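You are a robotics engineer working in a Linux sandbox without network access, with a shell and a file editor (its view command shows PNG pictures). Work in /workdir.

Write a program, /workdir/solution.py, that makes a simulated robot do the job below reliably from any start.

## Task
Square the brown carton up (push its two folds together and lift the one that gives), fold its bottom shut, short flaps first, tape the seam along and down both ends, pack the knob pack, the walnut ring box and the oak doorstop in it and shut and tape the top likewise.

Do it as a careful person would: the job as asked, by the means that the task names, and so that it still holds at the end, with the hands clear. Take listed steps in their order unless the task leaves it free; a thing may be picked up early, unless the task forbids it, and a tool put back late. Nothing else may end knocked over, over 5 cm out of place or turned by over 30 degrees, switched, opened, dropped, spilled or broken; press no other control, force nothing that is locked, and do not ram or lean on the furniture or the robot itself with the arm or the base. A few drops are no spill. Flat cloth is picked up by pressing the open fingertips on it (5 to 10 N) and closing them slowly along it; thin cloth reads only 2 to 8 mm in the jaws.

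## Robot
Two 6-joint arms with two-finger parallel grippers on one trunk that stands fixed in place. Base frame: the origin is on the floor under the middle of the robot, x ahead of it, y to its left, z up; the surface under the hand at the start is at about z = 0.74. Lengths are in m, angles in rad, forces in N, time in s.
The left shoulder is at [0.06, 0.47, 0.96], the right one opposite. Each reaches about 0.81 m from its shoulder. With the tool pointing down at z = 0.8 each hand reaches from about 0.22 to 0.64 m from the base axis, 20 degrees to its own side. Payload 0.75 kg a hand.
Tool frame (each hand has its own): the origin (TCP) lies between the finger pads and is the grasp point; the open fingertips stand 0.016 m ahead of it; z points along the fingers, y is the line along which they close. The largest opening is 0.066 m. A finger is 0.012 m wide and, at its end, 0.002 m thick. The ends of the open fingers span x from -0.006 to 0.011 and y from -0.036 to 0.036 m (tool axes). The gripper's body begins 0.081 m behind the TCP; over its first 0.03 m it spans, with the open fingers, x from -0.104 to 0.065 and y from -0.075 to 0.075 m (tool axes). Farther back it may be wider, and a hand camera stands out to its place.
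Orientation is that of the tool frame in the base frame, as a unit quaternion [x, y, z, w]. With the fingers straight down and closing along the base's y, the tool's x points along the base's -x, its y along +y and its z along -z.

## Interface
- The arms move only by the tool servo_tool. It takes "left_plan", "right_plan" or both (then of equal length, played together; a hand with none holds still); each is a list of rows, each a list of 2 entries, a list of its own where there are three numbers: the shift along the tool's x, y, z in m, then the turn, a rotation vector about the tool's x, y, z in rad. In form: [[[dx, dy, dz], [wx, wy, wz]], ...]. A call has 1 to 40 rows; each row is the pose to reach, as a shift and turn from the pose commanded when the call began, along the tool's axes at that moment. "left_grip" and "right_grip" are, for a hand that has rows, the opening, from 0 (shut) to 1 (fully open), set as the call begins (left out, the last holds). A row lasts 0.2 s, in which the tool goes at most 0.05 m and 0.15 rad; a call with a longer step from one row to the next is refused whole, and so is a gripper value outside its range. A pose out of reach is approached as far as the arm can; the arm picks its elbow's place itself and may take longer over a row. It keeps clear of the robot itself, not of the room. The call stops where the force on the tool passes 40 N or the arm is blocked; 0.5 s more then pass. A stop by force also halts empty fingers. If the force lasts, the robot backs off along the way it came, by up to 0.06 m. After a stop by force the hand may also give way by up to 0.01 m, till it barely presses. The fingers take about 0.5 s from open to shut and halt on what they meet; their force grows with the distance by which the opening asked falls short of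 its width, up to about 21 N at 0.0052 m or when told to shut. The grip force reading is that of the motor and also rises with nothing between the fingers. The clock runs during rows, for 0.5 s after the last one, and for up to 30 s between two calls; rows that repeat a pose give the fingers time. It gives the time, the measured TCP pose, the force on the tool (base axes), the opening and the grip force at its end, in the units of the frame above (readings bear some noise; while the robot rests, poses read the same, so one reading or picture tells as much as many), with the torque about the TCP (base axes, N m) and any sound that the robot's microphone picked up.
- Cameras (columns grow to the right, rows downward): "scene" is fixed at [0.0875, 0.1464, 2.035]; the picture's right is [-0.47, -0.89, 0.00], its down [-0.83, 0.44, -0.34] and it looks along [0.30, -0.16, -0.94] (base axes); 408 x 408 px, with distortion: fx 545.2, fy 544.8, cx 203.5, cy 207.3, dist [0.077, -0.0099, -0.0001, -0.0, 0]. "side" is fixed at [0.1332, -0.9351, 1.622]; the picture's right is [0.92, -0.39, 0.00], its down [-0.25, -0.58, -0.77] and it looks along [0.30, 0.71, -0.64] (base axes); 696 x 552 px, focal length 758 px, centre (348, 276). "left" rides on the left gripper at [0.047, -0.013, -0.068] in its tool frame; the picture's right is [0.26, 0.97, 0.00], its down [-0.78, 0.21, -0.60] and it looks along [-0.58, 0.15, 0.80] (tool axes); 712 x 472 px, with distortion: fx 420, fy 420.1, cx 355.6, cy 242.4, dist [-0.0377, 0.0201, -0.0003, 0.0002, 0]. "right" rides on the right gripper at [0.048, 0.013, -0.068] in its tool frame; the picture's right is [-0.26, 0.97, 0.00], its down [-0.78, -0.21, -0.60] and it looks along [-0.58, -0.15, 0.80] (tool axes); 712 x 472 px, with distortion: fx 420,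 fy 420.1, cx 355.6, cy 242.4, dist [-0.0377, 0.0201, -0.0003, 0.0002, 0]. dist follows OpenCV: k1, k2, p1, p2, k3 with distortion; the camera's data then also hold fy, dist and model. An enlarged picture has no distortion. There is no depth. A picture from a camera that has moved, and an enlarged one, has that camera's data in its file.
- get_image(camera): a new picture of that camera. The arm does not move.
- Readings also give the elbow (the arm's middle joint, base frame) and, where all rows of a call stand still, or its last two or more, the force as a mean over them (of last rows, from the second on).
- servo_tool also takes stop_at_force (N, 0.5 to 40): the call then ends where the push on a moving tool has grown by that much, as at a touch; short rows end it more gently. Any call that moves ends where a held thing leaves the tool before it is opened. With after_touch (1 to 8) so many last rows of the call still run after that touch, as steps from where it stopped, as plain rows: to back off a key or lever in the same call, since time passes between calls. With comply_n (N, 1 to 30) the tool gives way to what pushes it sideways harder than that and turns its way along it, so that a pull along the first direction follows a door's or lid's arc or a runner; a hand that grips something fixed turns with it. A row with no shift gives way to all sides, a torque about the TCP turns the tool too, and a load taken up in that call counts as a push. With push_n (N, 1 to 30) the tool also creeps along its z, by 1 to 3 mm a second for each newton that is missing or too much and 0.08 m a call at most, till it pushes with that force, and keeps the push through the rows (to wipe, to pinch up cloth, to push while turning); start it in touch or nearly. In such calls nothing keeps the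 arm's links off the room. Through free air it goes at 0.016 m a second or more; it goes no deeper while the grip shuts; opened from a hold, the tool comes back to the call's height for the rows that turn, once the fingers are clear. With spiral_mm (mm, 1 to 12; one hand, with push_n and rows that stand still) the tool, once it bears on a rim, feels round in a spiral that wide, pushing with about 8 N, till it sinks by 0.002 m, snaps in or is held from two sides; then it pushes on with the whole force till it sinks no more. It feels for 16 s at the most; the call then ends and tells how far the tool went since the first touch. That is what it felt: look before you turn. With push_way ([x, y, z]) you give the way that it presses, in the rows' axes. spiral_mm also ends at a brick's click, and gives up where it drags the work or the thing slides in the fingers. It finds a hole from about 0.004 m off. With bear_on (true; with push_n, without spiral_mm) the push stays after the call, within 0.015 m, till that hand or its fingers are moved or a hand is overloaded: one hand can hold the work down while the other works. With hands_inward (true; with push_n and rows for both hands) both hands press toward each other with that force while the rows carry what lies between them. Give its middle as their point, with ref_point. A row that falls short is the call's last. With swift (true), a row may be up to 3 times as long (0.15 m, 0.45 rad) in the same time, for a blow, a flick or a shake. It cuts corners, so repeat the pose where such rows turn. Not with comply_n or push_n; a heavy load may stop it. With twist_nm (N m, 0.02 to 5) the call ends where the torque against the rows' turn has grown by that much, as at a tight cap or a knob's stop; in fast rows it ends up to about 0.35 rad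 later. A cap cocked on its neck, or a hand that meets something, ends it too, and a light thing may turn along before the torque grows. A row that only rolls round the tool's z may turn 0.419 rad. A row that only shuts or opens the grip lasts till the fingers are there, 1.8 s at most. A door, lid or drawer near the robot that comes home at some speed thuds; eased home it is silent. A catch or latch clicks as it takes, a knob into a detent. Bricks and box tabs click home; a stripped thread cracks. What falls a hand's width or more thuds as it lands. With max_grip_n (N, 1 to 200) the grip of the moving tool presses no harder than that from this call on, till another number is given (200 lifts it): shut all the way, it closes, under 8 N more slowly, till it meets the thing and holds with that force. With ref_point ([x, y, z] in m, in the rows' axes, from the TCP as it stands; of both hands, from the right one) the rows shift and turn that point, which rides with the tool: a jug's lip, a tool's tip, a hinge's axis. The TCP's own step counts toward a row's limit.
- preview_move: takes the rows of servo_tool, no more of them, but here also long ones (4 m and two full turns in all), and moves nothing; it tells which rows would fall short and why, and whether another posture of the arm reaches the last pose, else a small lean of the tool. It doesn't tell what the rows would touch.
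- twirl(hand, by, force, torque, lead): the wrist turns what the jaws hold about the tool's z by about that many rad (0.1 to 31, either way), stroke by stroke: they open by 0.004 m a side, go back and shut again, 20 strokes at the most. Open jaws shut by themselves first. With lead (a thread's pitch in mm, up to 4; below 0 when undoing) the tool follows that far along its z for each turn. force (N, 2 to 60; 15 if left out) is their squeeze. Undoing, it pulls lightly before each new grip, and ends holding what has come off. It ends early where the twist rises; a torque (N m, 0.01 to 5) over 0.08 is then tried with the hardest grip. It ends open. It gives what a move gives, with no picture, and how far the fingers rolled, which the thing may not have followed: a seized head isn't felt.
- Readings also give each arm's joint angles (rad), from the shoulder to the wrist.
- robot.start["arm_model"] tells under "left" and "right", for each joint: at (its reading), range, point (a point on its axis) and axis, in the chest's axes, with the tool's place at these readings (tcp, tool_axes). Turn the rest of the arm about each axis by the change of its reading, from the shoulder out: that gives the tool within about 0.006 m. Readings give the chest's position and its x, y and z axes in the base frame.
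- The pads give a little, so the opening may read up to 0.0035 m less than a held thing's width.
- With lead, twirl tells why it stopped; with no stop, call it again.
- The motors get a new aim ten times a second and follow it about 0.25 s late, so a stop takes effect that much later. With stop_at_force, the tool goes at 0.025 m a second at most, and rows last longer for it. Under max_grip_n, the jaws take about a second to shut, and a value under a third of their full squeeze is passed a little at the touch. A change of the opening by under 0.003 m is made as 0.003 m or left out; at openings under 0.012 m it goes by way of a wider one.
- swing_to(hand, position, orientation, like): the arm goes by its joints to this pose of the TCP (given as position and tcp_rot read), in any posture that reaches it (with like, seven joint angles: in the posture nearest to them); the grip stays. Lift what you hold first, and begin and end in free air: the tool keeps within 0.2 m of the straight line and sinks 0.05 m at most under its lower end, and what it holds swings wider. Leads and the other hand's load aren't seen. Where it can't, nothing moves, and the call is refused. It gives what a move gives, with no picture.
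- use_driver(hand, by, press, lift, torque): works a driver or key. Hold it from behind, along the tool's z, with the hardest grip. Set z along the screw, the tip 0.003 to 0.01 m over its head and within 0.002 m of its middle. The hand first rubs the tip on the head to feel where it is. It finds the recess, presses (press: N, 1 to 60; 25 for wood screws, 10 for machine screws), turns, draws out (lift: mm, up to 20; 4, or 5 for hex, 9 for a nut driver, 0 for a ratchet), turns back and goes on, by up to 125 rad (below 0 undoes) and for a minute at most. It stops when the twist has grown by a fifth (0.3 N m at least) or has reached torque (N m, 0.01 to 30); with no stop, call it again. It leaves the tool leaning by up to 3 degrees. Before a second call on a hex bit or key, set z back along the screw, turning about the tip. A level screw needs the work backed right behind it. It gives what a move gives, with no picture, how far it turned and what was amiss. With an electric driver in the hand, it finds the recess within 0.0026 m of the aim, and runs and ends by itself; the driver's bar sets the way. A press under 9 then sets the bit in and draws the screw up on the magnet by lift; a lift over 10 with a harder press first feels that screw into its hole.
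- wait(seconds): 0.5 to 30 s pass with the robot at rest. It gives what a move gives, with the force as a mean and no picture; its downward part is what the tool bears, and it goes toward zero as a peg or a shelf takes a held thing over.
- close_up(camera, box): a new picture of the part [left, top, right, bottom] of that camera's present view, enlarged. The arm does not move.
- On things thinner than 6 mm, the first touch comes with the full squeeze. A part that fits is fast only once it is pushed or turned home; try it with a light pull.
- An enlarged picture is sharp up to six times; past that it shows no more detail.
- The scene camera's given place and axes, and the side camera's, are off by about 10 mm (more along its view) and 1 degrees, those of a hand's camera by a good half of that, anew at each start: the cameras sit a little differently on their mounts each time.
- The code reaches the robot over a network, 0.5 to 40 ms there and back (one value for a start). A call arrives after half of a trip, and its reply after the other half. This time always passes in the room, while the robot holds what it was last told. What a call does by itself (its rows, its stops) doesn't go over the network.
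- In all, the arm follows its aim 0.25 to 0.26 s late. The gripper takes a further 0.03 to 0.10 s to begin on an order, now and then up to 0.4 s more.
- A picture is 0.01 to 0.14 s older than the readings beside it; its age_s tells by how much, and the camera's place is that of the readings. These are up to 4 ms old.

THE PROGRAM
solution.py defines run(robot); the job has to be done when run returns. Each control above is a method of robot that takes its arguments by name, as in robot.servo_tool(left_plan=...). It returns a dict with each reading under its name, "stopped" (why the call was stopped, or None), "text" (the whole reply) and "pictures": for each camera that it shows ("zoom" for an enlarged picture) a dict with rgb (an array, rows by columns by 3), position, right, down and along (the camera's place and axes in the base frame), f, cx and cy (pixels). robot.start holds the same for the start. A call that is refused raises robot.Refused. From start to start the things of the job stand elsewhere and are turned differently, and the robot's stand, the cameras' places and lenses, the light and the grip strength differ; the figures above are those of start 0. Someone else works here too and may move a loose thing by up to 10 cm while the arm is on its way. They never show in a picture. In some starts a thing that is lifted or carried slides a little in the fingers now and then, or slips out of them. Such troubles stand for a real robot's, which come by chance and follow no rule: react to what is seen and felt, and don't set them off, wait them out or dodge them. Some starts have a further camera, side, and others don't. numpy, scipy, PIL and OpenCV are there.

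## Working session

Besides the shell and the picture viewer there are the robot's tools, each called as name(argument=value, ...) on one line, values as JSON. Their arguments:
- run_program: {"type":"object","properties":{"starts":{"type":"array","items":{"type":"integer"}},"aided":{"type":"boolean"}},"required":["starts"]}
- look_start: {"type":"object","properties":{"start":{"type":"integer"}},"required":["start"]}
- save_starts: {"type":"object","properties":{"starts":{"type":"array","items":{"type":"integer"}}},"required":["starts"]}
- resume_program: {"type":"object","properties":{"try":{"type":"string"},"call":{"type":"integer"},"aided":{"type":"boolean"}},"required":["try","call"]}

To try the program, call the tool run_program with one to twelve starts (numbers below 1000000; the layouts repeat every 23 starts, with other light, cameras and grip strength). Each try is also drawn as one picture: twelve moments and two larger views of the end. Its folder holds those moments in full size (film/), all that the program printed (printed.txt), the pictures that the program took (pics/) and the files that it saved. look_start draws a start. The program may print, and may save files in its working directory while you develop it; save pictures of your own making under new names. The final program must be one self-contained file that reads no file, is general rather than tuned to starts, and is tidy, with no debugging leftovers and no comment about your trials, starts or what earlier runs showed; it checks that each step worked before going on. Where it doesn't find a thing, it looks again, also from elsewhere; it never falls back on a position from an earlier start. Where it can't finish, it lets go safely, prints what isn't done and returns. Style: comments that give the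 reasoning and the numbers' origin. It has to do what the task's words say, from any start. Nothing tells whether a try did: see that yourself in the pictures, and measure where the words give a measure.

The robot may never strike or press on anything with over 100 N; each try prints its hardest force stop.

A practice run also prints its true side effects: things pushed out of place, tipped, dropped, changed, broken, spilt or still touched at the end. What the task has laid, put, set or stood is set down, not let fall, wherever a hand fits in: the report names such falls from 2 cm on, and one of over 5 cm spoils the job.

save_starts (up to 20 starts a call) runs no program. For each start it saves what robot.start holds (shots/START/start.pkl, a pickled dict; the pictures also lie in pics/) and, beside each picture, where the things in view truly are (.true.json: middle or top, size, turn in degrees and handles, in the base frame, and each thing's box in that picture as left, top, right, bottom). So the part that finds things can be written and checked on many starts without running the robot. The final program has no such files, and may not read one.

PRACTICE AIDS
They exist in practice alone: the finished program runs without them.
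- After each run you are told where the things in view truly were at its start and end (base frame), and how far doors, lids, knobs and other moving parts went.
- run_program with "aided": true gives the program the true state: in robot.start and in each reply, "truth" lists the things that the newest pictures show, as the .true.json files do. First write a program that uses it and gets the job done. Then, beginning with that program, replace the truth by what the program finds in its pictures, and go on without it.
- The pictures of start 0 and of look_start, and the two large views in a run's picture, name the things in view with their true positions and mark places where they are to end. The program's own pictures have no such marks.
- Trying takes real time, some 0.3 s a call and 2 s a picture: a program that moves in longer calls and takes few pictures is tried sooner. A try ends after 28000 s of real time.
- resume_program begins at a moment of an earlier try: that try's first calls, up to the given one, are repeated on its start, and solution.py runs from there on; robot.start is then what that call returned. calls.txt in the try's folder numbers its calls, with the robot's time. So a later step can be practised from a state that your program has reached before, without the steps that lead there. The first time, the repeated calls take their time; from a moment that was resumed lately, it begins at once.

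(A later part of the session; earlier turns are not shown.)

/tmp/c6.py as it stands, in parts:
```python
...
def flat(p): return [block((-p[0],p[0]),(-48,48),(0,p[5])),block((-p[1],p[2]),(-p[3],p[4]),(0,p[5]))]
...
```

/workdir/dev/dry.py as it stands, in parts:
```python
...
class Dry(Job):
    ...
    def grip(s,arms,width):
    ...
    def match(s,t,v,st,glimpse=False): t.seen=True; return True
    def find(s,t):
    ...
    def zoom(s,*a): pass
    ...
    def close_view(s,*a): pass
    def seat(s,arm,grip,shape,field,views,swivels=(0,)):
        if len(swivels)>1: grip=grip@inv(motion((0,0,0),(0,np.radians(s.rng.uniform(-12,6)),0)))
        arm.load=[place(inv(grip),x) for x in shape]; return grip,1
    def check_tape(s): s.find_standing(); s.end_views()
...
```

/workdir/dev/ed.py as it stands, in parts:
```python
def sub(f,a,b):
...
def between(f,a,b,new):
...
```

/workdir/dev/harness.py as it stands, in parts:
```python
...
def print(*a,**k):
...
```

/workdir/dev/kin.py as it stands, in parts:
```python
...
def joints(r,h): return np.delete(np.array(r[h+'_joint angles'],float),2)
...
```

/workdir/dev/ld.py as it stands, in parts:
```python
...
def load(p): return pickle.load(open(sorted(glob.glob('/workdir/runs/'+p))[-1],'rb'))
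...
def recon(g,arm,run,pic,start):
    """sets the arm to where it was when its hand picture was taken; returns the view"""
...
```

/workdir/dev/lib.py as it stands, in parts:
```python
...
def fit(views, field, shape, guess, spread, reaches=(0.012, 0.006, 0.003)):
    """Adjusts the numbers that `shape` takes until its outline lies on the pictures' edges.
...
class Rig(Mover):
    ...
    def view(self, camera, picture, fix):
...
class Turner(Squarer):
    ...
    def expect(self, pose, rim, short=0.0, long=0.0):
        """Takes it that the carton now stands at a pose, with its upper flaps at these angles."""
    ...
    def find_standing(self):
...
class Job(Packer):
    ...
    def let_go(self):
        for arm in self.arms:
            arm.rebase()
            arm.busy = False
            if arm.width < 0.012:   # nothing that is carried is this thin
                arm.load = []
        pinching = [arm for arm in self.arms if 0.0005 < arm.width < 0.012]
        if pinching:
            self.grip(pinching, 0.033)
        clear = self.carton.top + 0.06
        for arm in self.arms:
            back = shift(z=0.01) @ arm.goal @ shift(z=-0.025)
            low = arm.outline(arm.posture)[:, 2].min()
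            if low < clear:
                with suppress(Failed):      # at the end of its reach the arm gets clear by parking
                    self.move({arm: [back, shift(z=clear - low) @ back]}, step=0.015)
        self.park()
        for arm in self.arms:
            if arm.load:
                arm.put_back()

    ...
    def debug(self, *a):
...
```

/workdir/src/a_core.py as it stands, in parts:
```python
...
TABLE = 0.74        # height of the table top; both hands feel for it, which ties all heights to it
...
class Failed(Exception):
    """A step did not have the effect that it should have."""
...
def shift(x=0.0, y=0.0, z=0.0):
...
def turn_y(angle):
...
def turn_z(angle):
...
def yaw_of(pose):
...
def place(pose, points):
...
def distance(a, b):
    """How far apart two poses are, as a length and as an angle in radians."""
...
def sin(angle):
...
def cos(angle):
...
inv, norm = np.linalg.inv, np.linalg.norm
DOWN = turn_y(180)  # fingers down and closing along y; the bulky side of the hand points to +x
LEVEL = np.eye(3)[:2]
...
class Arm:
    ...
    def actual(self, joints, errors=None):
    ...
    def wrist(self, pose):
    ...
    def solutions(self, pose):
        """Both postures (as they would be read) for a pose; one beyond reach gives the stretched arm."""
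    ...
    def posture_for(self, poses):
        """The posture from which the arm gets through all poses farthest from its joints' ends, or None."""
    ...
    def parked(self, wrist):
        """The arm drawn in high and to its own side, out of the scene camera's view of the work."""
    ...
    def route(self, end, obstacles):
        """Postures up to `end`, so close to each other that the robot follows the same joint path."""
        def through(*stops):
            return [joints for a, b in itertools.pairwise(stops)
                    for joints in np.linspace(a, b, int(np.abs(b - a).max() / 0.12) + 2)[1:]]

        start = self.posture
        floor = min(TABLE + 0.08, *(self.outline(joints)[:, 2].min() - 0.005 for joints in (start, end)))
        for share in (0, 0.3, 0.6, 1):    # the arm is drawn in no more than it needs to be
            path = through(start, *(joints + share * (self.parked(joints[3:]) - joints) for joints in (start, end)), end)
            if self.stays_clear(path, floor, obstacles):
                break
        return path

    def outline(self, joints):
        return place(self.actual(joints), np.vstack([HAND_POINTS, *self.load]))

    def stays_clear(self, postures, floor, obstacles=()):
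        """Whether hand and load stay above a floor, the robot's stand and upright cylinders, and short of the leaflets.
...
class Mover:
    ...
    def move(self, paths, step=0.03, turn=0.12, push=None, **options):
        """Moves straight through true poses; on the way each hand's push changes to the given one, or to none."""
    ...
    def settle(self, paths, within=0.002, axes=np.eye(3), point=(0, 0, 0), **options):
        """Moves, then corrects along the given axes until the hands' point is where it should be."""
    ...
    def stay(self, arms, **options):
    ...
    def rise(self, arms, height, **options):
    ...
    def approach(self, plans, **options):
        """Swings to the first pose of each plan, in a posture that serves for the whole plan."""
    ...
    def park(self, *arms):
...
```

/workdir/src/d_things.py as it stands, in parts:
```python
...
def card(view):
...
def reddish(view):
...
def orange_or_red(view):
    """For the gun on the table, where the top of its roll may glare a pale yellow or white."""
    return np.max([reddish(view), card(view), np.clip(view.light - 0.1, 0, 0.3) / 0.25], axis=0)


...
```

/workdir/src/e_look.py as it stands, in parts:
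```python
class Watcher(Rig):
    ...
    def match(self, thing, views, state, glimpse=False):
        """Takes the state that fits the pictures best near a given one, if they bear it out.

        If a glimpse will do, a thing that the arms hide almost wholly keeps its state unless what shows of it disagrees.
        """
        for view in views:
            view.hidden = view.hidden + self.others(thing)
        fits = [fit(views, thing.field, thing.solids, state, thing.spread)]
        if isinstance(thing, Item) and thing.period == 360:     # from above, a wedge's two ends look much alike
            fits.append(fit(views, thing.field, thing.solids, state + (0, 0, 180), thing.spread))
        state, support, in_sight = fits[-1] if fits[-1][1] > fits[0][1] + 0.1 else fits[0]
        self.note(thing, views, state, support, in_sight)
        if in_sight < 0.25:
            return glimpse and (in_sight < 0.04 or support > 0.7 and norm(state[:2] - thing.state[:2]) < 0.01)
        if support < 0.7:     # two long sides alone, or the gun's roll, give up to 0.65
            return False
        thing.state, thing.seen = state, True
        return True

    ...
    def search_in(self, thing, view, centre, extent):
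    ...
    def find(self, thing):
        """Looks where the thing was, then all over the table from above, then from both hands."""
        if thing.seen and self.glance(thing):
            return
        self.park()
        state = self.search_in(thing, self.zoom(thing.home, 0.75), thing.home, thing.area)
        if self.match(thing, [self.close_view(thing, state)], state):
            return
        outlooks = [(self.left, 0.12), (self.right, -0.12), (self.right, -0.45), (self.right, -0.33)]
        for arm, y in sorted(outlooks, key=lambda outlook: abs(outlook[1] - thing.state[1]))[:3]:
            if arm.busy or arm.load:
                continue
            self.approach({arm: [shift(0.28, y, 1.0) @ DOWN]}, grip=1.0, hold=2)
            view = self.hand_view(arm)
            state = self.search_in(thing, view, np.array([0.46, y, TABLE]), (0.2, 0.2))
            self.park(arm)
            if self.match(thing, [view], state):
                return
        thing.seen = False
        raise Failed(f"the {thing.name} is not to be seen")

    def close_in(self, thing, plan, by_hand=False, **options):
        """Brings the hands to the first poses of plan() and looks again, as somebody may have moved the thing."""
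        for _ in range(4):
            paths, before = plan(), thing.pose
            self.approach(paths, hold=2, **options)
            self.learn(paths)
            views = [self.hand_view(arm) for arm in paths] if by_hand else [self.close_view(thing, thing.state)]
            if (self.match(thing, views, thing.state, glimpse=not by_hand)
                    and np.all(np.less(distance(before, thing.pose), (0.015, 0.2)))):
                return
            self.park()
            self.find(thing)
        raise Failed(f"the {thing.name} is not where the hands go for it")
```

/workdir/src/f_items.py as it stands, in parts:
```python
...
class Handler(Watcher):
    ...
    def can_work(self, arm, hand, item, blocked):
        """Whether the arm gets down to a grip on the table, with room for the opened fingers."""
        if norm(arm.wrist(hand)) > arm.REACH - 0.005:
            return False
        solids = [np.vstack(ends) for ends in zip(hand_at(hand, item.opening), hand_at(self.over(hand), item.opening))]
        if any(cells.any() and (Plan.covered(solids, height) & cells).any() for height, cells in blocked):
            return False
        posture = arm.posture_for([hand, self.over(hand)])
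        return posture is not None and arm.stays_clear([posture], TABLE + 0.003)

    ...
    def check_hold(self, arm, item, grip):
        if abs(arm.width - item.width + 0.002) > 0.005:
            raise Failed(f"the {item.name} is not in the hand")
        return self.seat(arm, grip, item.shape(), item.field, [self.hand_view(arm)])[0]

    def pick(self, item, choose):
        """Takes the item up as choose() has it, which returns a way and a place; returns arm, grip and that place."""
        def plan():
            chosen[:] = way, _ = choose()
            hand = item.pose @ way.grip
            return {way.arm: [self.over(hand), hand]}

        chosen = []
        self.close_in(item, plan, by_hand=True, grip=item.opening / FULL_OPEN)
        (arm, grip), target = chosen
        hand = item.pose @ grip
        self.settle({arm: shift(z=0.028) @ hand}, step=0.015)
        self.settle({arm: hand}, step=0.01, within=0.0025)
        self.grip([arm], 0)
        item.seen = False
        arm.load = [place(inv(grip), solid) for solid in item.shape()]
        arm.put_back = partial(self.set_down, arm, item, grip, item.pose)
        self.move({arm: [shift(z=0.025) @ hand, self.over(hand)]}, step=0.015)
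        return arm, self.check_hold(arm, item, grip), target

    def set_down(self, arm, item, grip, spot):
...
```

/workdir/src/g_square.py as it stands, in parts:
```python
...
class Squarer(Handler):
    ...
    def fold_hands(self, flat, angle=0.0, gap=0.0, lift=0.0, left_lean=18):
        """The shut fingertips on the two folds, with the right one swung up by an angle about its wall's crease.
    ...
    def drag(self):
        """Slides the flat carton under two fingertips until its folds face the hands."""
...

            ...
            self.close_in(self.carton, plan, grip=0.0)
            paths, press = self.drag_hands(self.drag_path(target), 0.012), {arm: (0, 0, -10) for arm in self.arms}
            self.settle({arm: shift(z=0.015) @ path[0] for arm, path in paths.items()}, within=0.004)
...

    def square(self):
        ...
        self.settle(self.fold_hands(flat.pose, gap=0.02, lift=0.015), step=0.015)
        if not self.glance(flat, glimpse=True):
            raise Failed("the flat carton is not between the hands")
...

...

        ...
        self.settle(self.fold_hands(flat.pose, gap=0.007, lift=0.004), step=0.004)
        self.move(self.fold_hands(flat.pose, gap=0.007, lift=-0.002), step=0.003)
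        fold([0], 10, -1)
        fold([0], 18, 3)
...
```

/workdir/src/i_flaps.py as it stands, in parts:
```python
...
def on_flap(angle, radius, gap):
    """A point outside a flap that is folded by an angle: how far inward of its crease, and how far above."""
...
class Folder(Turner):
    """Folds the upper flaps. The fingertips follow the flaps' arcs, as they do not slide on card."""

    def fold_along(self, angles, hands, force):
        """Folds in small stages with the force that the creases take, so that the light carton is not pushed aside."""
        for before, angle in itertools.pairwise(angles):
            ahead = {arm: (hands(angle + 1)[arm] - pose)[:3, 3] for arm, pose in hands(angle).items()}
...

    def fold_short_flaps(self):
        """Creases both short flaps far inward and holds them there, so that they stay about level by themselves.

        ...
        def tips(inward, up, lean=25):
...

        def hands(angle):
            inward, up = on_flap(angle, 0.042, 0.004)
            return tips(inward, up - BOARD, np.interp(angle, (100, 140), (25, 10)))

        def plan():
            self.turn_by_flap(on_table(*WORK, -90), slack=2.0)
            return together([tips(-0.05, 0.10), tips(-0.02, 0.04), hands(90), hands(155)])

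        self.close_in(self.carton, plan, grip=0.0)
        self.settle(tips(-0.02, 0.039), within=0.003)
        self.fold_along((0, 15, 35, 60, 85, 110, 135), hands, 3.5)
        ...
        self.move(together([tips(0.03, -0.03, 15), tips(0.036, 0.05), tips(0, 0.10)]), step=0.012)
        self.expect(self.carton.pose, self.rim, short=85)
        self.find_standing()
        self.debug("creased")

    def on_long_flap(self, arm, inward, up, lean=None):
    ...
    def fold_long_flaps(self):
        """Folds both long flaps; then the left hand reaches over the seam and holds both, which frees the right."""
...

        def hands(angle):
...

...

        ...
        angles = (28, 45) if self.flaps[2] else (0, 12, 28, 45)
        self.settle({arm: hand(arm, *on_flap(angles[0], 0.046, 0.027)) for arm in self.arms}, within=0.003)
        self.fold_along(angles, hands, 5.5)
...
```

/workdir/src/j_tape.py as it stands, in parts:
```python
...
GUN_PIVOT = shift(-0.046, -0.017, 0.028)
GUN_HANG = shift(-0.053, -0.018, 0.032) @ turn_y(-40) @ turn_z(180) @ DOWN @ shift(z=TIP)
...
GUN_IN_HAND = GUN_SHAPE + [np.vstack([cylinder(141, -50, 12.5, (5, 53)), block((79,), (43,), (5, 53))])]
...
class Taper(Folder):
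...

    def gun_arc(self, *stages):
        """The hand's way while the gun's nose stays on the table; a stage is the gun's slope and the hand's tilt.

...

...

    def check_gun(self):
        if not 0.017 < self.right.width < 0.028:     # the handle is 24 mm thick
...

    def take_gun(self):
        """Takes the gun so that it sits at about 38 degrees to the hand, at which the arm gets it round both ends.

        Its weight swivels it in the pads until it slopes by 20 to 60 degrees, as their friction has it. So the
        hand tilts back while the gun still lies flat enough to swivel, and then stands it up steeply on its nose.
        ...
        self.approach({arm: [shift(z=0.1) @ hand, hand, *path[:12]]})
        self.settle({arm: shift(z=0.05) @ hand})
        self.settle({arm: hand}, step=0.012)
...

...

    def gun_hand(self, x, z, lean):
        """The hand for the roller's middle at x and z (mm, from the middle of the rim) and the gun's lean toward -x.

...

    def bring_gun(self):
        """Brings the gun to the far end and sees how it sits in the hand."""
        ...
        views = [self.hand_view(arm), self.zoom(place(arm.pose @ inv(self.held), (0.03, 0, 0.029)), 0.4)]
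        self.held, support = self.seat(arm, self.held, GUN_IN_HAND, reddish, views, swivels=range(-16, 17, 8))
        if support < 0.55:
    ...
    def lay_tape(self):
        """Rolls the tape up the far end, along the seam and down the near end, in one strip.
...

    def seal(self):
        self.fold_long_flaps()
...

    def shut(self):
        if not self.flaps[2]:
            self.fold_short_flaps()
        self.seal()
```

View /workdir/dev/m.png

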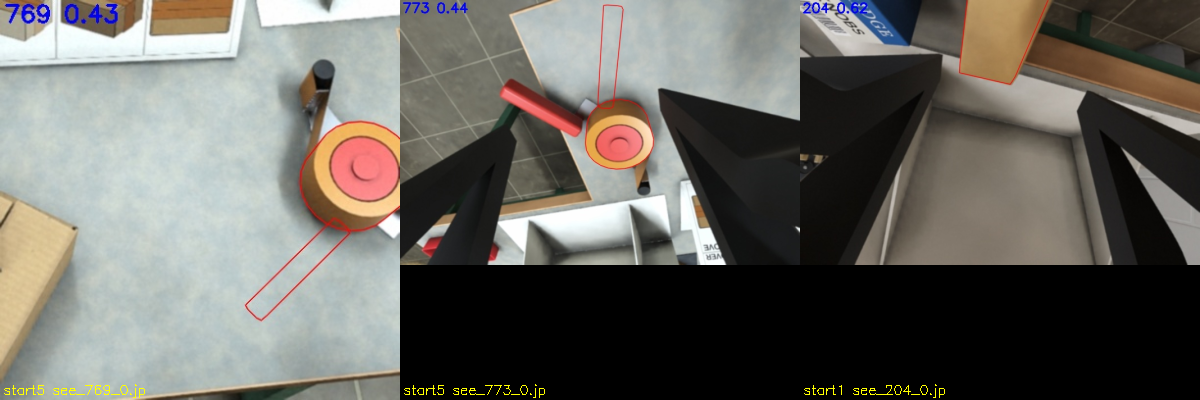

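```bash
cd /workdir/dev; python3 - <<'E'
from ed import *
# --- routes keep loads over the table
between('a_core.py','        start = self.posture\n','    def outline','''        def raised(joints, height):
            pose = self.actual(joints)
            pose[2, 3] = height + max(self.actual(ends)[2, 3] for ends in (start, end))
            return np.clip(min(self.solutions(pose), key=lambda other: norm(other - joints)), *self.limits.T)

        def drawn_in(joints, share):
            return joints + share * (self.parked(joints[3:]) - joints)

        # The arm goes no farther out of its way than it must, and rather keeps a load over the table.
        start = self.posture
        floor = min(TABLE + 0.08, *(self.outline(joints)[:, 2].min() - 0.005 for joints in (start, end)))
        detours = ([(drawn_in, 0)] + [(raised, height) for height in (0.01, 0.04, 0.1, 0.2) if self.load]
                   + [(drawn_in, share) for share in (0.3, 0.6, 1)])
        for detour, amount in detours:
            path = through(start, detour(start, amount), detour(end, amount), end)
            if self.stays_clear(path, floor, obstacles):
                break
        return path

''')
sub('f_items.py','return posture is not None and arm.stays_clear','return posture is not None and posture[4] > 0 and arm.stays_clear')
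sub('f_items.py','''        if abs(arm.width - item.width + 0.002) > 0.005:
            raise Failed(f"the {item.name} is not in the hand")
''','''        if arm.width < 0.012:
            raise Failed(f"the {item.name} is not in the hand")
''')
sub('f_items.py','''        return arm, self.check_hold(arm, item, grip), target
''','''        if abs(arm.width - item.width) > 0.008:
            raise Failed(f"the {item.name} is not held squarely")
        self.check_hold(arm, item, grip)
        return arm, grip, target
''')
# --- matching
sub('e_look.py','''        if in_sight < 0.25:
            return glimpse and (in_sight < 0.04 or support > 0.7 and norm(state[:2] - thing.state[:2]) < 0.01)
        if support < 0.7:     # two long sides alone, or the gun's roll, give up to 0.65
            return False
''','''        stayed = thing.seen and norm(state[:2] - thing.state[:2]) < 0.008 and abs(state[2] - thing.state[2]) < 6
        if in_sight < 0.25:
            return glimpse and (in_sight < 0.04 or support > 0.7 and stayed)
        # Two long sides alone, or the gun's roll, give up to 0.65; that is enough only if the thing has not moved.
        if support < (0.58 if stayed and glimpse else 0.7):
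            return False
''')
sub('e_look.py','glimpse=not by_hand)','glimpse=True)')
sub('d_things.py','''    return np.max([reddish(view), card(view), np.clip(view.light - 0.1, 0, 0.3) / 0.25], axis=0)''','''    lit = np.clip((view.light + view.red + 0.7) / 0.3, 0, 1)    # unlike the brownish floor
    return np.max([reddish(view), lit * card(view), np.clip(view.light - 0.1, 0, 0.3) / 0.25], axis=0)''')
# --- drag and square
sub('g_square.py','{arm: (0, 0, -10) for arm in self.arms}','{arm: (0, 0, -4) for arm in self.arms}')
sub('g_square.py','''        self.move(self.fold_hands(flat.pose, gap=0.007, lift=-0.002), step=0.003)
''','''        self.settle(self.fold_hands(flat.pose, gap=0.007, lift=-0.001), 0.0025, np.eye(3)[2:], step=0.003)
''')
# --- flaps: spiral inward
sub('i_flaps.py','''    """Folds the upper flaps. The fingertips follow the flaps' arcs, as they do not slide on card."""''','''    """Folds the upper flaps.

    The fingertips hardly slide on card, so they follow the flaps' arcs. At first they also draw toward the
    creases, which holds the carton down; else it would slide aside and let one flap fold before the other.
    """''')
sub('i_flaps.py','on_flap(angle, 0.042, 0.004)','on_flap(angle, np.interp(angle, (0, 50), (0.056, 0.042)), 0.004)')
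sub('i_flaps.py','self.settle(tips(-0.02, 0.039), within=0.003)','self.settle(tips(-0.02, 0.053), within=0.003)')
sub('i_flaps.py','tips(-0.05, 0.10), tips(-0.02, 0.04)','tips(-0.05, 0.10), tips(-0.02, 0.053)')
sub('i_flaps.py','''        self.expect(self.carton.pose, self.rim, short=85)
        self.find_standing()
        self.debug("creased")
''','''        before = self.carton.pose
        self.expect(before, self.rim, short=85)
        self.find_standing()
        self.debug("creased")
        if distance(before, self.carton.pose)[0] > 0.02:
            raise Failed("the carton slid aside as the short flaps were folded")
''')
sub('i_flaps.py','''        def hands(angle):
            return {arm: hand(arm, *on_flap(angle, 0.046, 0.005)) for arm in self.arms}
''','''        def hands(angle, gap=0.005):
            return {arm: hand(arm, *on_flap(angle, np.interp(angle, (0, 45), (0.056, 0.046)), gap)) for arm in self.arms}
''')
sub('i_flaps.py','self.settle({arm: hand(arm, *on_flap(angles[0], 0.046, 0.027)) for arm in self.arms}, within=0.003)','self.settle(hands(angles[0], gap=0.027), within=0.003)')
# --- gun
between('j_tape.py','        Its weight swivels it in the pads until','        self.settle({arm: shift(z=0.05) @ hand})','''        In a light grip it swivels under its own weight. Then it is gripped hard and stood steeply on its nose
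        before it is lifted, so that it swivels no farther.
        """
        arm = self.right
        self.close_in(self.gun, lambda: {arm: [shift(0.03, 0, 0.16) @ self.gun_arc(self.gun.pose)[0]]}, by_hand=True, grip=0.75)
        swivel, steepen = self.gun_arc(self.gun.pose), self.gun_arc(self.gun.pose, (38, 0), (60, 22))
        hand = swivel[0]
        self.approach({arm: [shift(z=0.1) @ hand, *swivel]})
''')
between('j_tape.py','        self.grip([arm], 0)\n        self.check_gun()','    def gun_hand','''        self.stay([arm], grip=0.0, hold=8, max_grip_n=10)
        self.check_gun()
        if self.gun_home is None:
            self.gun_home = self.gun.pose
        self.held, self.gun.seen = GUN_HANG, False
        arm.load, arm.put_back = [place(inv(self.held), solid) for solid in GUN_IN_HAND], self.put_gun_back
        self.settle({arm: swivel}, step=0.02, within=0.005, hold=3)
        self.stay([arm], grip=0.0, hold=4, max_grip_n=200)
        steepen = swivel[-1:] + [pose for pose in steepen if norm(arm.wrist(pose)) < arm.REACH - 0.01]
        self.move({arm: [*steepen, shift(-0.06, 0, 0.08) @ steepen[-1]]}, step=0.02)

    def put_gun_back(self):
        arm, arc = self.right, self.gun_arc(self.gun_home)[::-1]
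        self.approach({arm: [shift(z=0.11) @ arc[0], *arc]}, grip=0.0, max_grip_n=200)
        self.settle({arm: shift(z=0.03) @ arc[0]}, within=0.004, axes=LEVEL)
        self.settle({arm: arc}, step=0.015, within=0.004)
        self.grip([arm], 0.05)
        arm.load, self.gun.seen = [], True
        self.gun.state[:] = *self.gun_home[:2, 3], yaw_of(self.gun_home)
        self.rise([arm], 0.16)
        self.debug("gun back")
        self.park(arm)

    def tidy_gun(self):
        """Leaves the gun where it was taken from, also if it has slipped out of the hand on the way."""
        while self.gun_home is not None:
            if self.right.load:
                self.put_gun_back()
            self.find(self.gun)
            if np.all(np.less(distance(self.gun.pose, self.gun_home), (0.025, 0.25))):
                self.gun_home = None
            else:
                self.take_gun()

''')
between('j_tape.py','    def gun_arc(self','    def check_gun','''    taped = False       # the gun has been all along the seam
    gun_home = None     # where the gun belongs while it is away from there

    def gun_arc(self, gun, first=(0, 0), last=(38, 0)):
        """The hand's way while the gun's nose stays on the table, between two pairs of gun's slope and hand's tilt.

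        The wrist's roll has a gap of 12 degrees just about here; if need be the gun is taken and left that much askew.
        """
        def arc(stages, askew):
            return [gun @ shift(0.2 * (1 - cos(slope)), 0, 0.2 * sin(slope)) @ GUN_PIVOT @ turn_y(tilt)
                    @ turn_z(180 - askew) @ DOWN @ shift(z=0.008) for slope, tilt in stages]

        askew = next((askew for askew in (0, 3, -3, 6, -6, 9, -9, 12, -12) if self.right.posture_for(
            arc([(0, 0), (45, 10)], askew - 2.5) + arc([(45, 10), (0, 0)], askew + 2.5)) is not None), 0)
        return arc(np.linspace(first, last, 9), askew)

''')
sub('j_tape.py','swivels=range(-16, 17, 8)','swivels=range(-16, 33, 8)')
between('j_tape.py','    def seal(self)',None,'''    def shut(self):
        """Shuts and tapes the upper side. After trouble it goes on from where it had got to."""
        if not self.flaps[2]:
            self.fold_short_flaps()
        if not self.taped:
            if self.gun_home is not None:
                self.find(self.gun)
            self.fold_long_flaps()
            self.take_gun()
            self.bring_gun()
            self.lay_tape()
            self.taped, self.left.busy = True, False
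            self.rise([self.left], 0.08)
            self.park(self.left)
        self.tidy_gun()
        self.taped = False
        self.check_tape()
        self.flaps = (90,) * 4
''')
sub('j_tape.py','''        while self.gun_home is not None:
            if self.right.load:
                self.put_gun_back()
            self.find(self.gun)
            if np.all(np.less(distance(self.gun.pose, self.gun_home), (0.025, 0.25))):
                self.gun_home = None
            else:
                self.take_gun()
''','''        if not self.right.load:
            self.find(self.gun)
            if not self.gun_is_home():
                self.take_gun()
        if self.right.load:
            self.put_gun_back()
        self.find(self.gun)
        if not self.gun_is_home():
            raise Failed("the tape gun does not lie where it was")
        self.gun_home = None

    def gun_is_home(self):
        return np.all(np.less(distance(self.gun.pose, self.gun_home), (0.025, 0.25)))
''')
# --- lost items are looked for all over the table
sub('e_look.py','''        state = self.search_in(thing, self.zoom(thing.home, 0.75), thing.home, thing.area)
        if self.match(thing, [self.close_view(thing, state)], state):
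            return
''','''        for centre, extent in ((thing.home, thing.area), ((0.45, -0.42, TABLE), (0.2, 0.2)), ((0.45, -0.1, TABLE), (0.2, 0.2))):
            state = self.search_in(thing, self.zoom(np.array(centre), 0.75), np.array(centre), extent)
            if self.match(thing, [self.close_view(thing, state)], state):
                return
''')
E
sed -i "s/def seat(s,arm,grip,shape,field,views,swivels=(0,)):/def stay(s,arms,max_grip_n=None,**o):\n        Job.stay(s,arms,**o)\n        if max_grip_n: s.right.width=.022\n    def seat(s,arm,grip,shape,field,views,swivels=(0,)):/; s/s.rng.uniform(-12,6)/s.rng.uniform(-8,6)/" dry.py
./build.sh; cat > y5.py <<'E'
from ld import *
g=load('090_start5/at_638.pkl'); g.items=[]
import glob
for p in sorted(glob.glob('/workdir/runs/090_start5/pics/*_right.png'))[-8:]:
    n=p.split('/')[-1].split('_')[0]; v=recon(g,g.right,'090_start5',n,5); t=g.gun
    s=g.search_in(t,v,np.array([.46,v.pose[1,3],TABLE]),(.2,.2)); print(n,fit([v],t.field,t.solids,s,t.spread))
E
python3 y5.py 2>&1 | tail -8; (time OMP_NUM_THREADS=1 python3 dry.py [0] 99 > dry.txt 2>&1) 2>&1 | grep real; grep -vE "^[0-9]+ 0 [0-9]+s [kow|]*$" dry.txt | cut -c1-150 | head -40
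```

```text
806 (array([ 0.431, -0.492, 39.902]), np.float64(0.8677685950413223), np.float64(0.5330396475770925))
812 (array([ 0.434, -0.494, 38.748]), np.float64(0.7407407407407407), np.float64(0.8816326530612245))
815 (array([  0.423,  -0.447, -37.507]), np.float64(0.4368421052631579), np.float64(0.8558558558558559))
818 (array([  0.383,  -0.087, -22.287]), np.float64(0.25625), np.float64(0.6694560669456067))
863 (array([ 0.431, -0.492, 39.889]), np.float64(0.9130434782608695), np.float64(0.5))
869 (array([ 0.434, -0.494, 38.742]), np.float64(0.7136150234741784), np.float64(0.8693877551020408))
872 (array([  0.423,  -0.448, -36.686]), np.float64(0.4507772020725389), np.float64(0.8733031674208145))
875 (array([  0.376,  -0.087, -26.916]), np.float64(0.2375), np.float64(0.6584362139917695))
real	2m45.066s
6 0 9s wko||||k|o|w|| 
    x stand close_in>approach>swing 5 
    x stand pack>pick 6
17 0 8s owkk||||k|o|w|| 
    x stand close_in>approach>swing 2 
    x stand pack>pick 2
```

```bash
cd /workdir; wc -l src/*.py; cat dev/build.sh; cat dev/full.py; cat dev/lg.sh; ls runs | tail -8
```

```text
  417 src/a_core.py
  168 src/b_view.py
  137 src/c_cal.py
  131 src/d_things.py
   95 src/e_look.py
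  211 src/f_items.py
  141 src/g_square.py
  168 src/h_flip.py
   98 src/i_flaps.py
  204 src/j_tape.py
   57 src/k_pack.py
   67 src/z_job.py
 1894 total
#!/bin/bash
# build.sh [exp.py]: solution.py = src + harness + experiment; without arguments the final program
cd /workdir
cat src/*.py > dev/lib.py
if [ $# -gt 0 ]; then cat src/*.py dev/harness.py "$@" > solution.py; else cat src/*.py > solution.py; fi
python3 -m py_compile solution.py
@guarded
def run(robot):
    global QUIET; QUIET=False
    flow(begin(robot),tries=3)
#!/bin/bash
# lg.sh n [pattern]: key lines of the logs of the last n runs
cd /workdir/runs; for d in $(ls | sort -n | tail -${1:-1}); do echo "## $d $(grep '^==' $d/log.txt | tr -d '=' | tr '\n' ' ')"; grep -E "${2:-FAIL|STOP|SOUND|NOT DONE|tape |Error|line }" $d/log.txt | cut -c1-150 | head -${3:-14}; done
088_start2
088_start4
090_start1
090_start18
090_start2
090_start3
090_start5
090_start6
```

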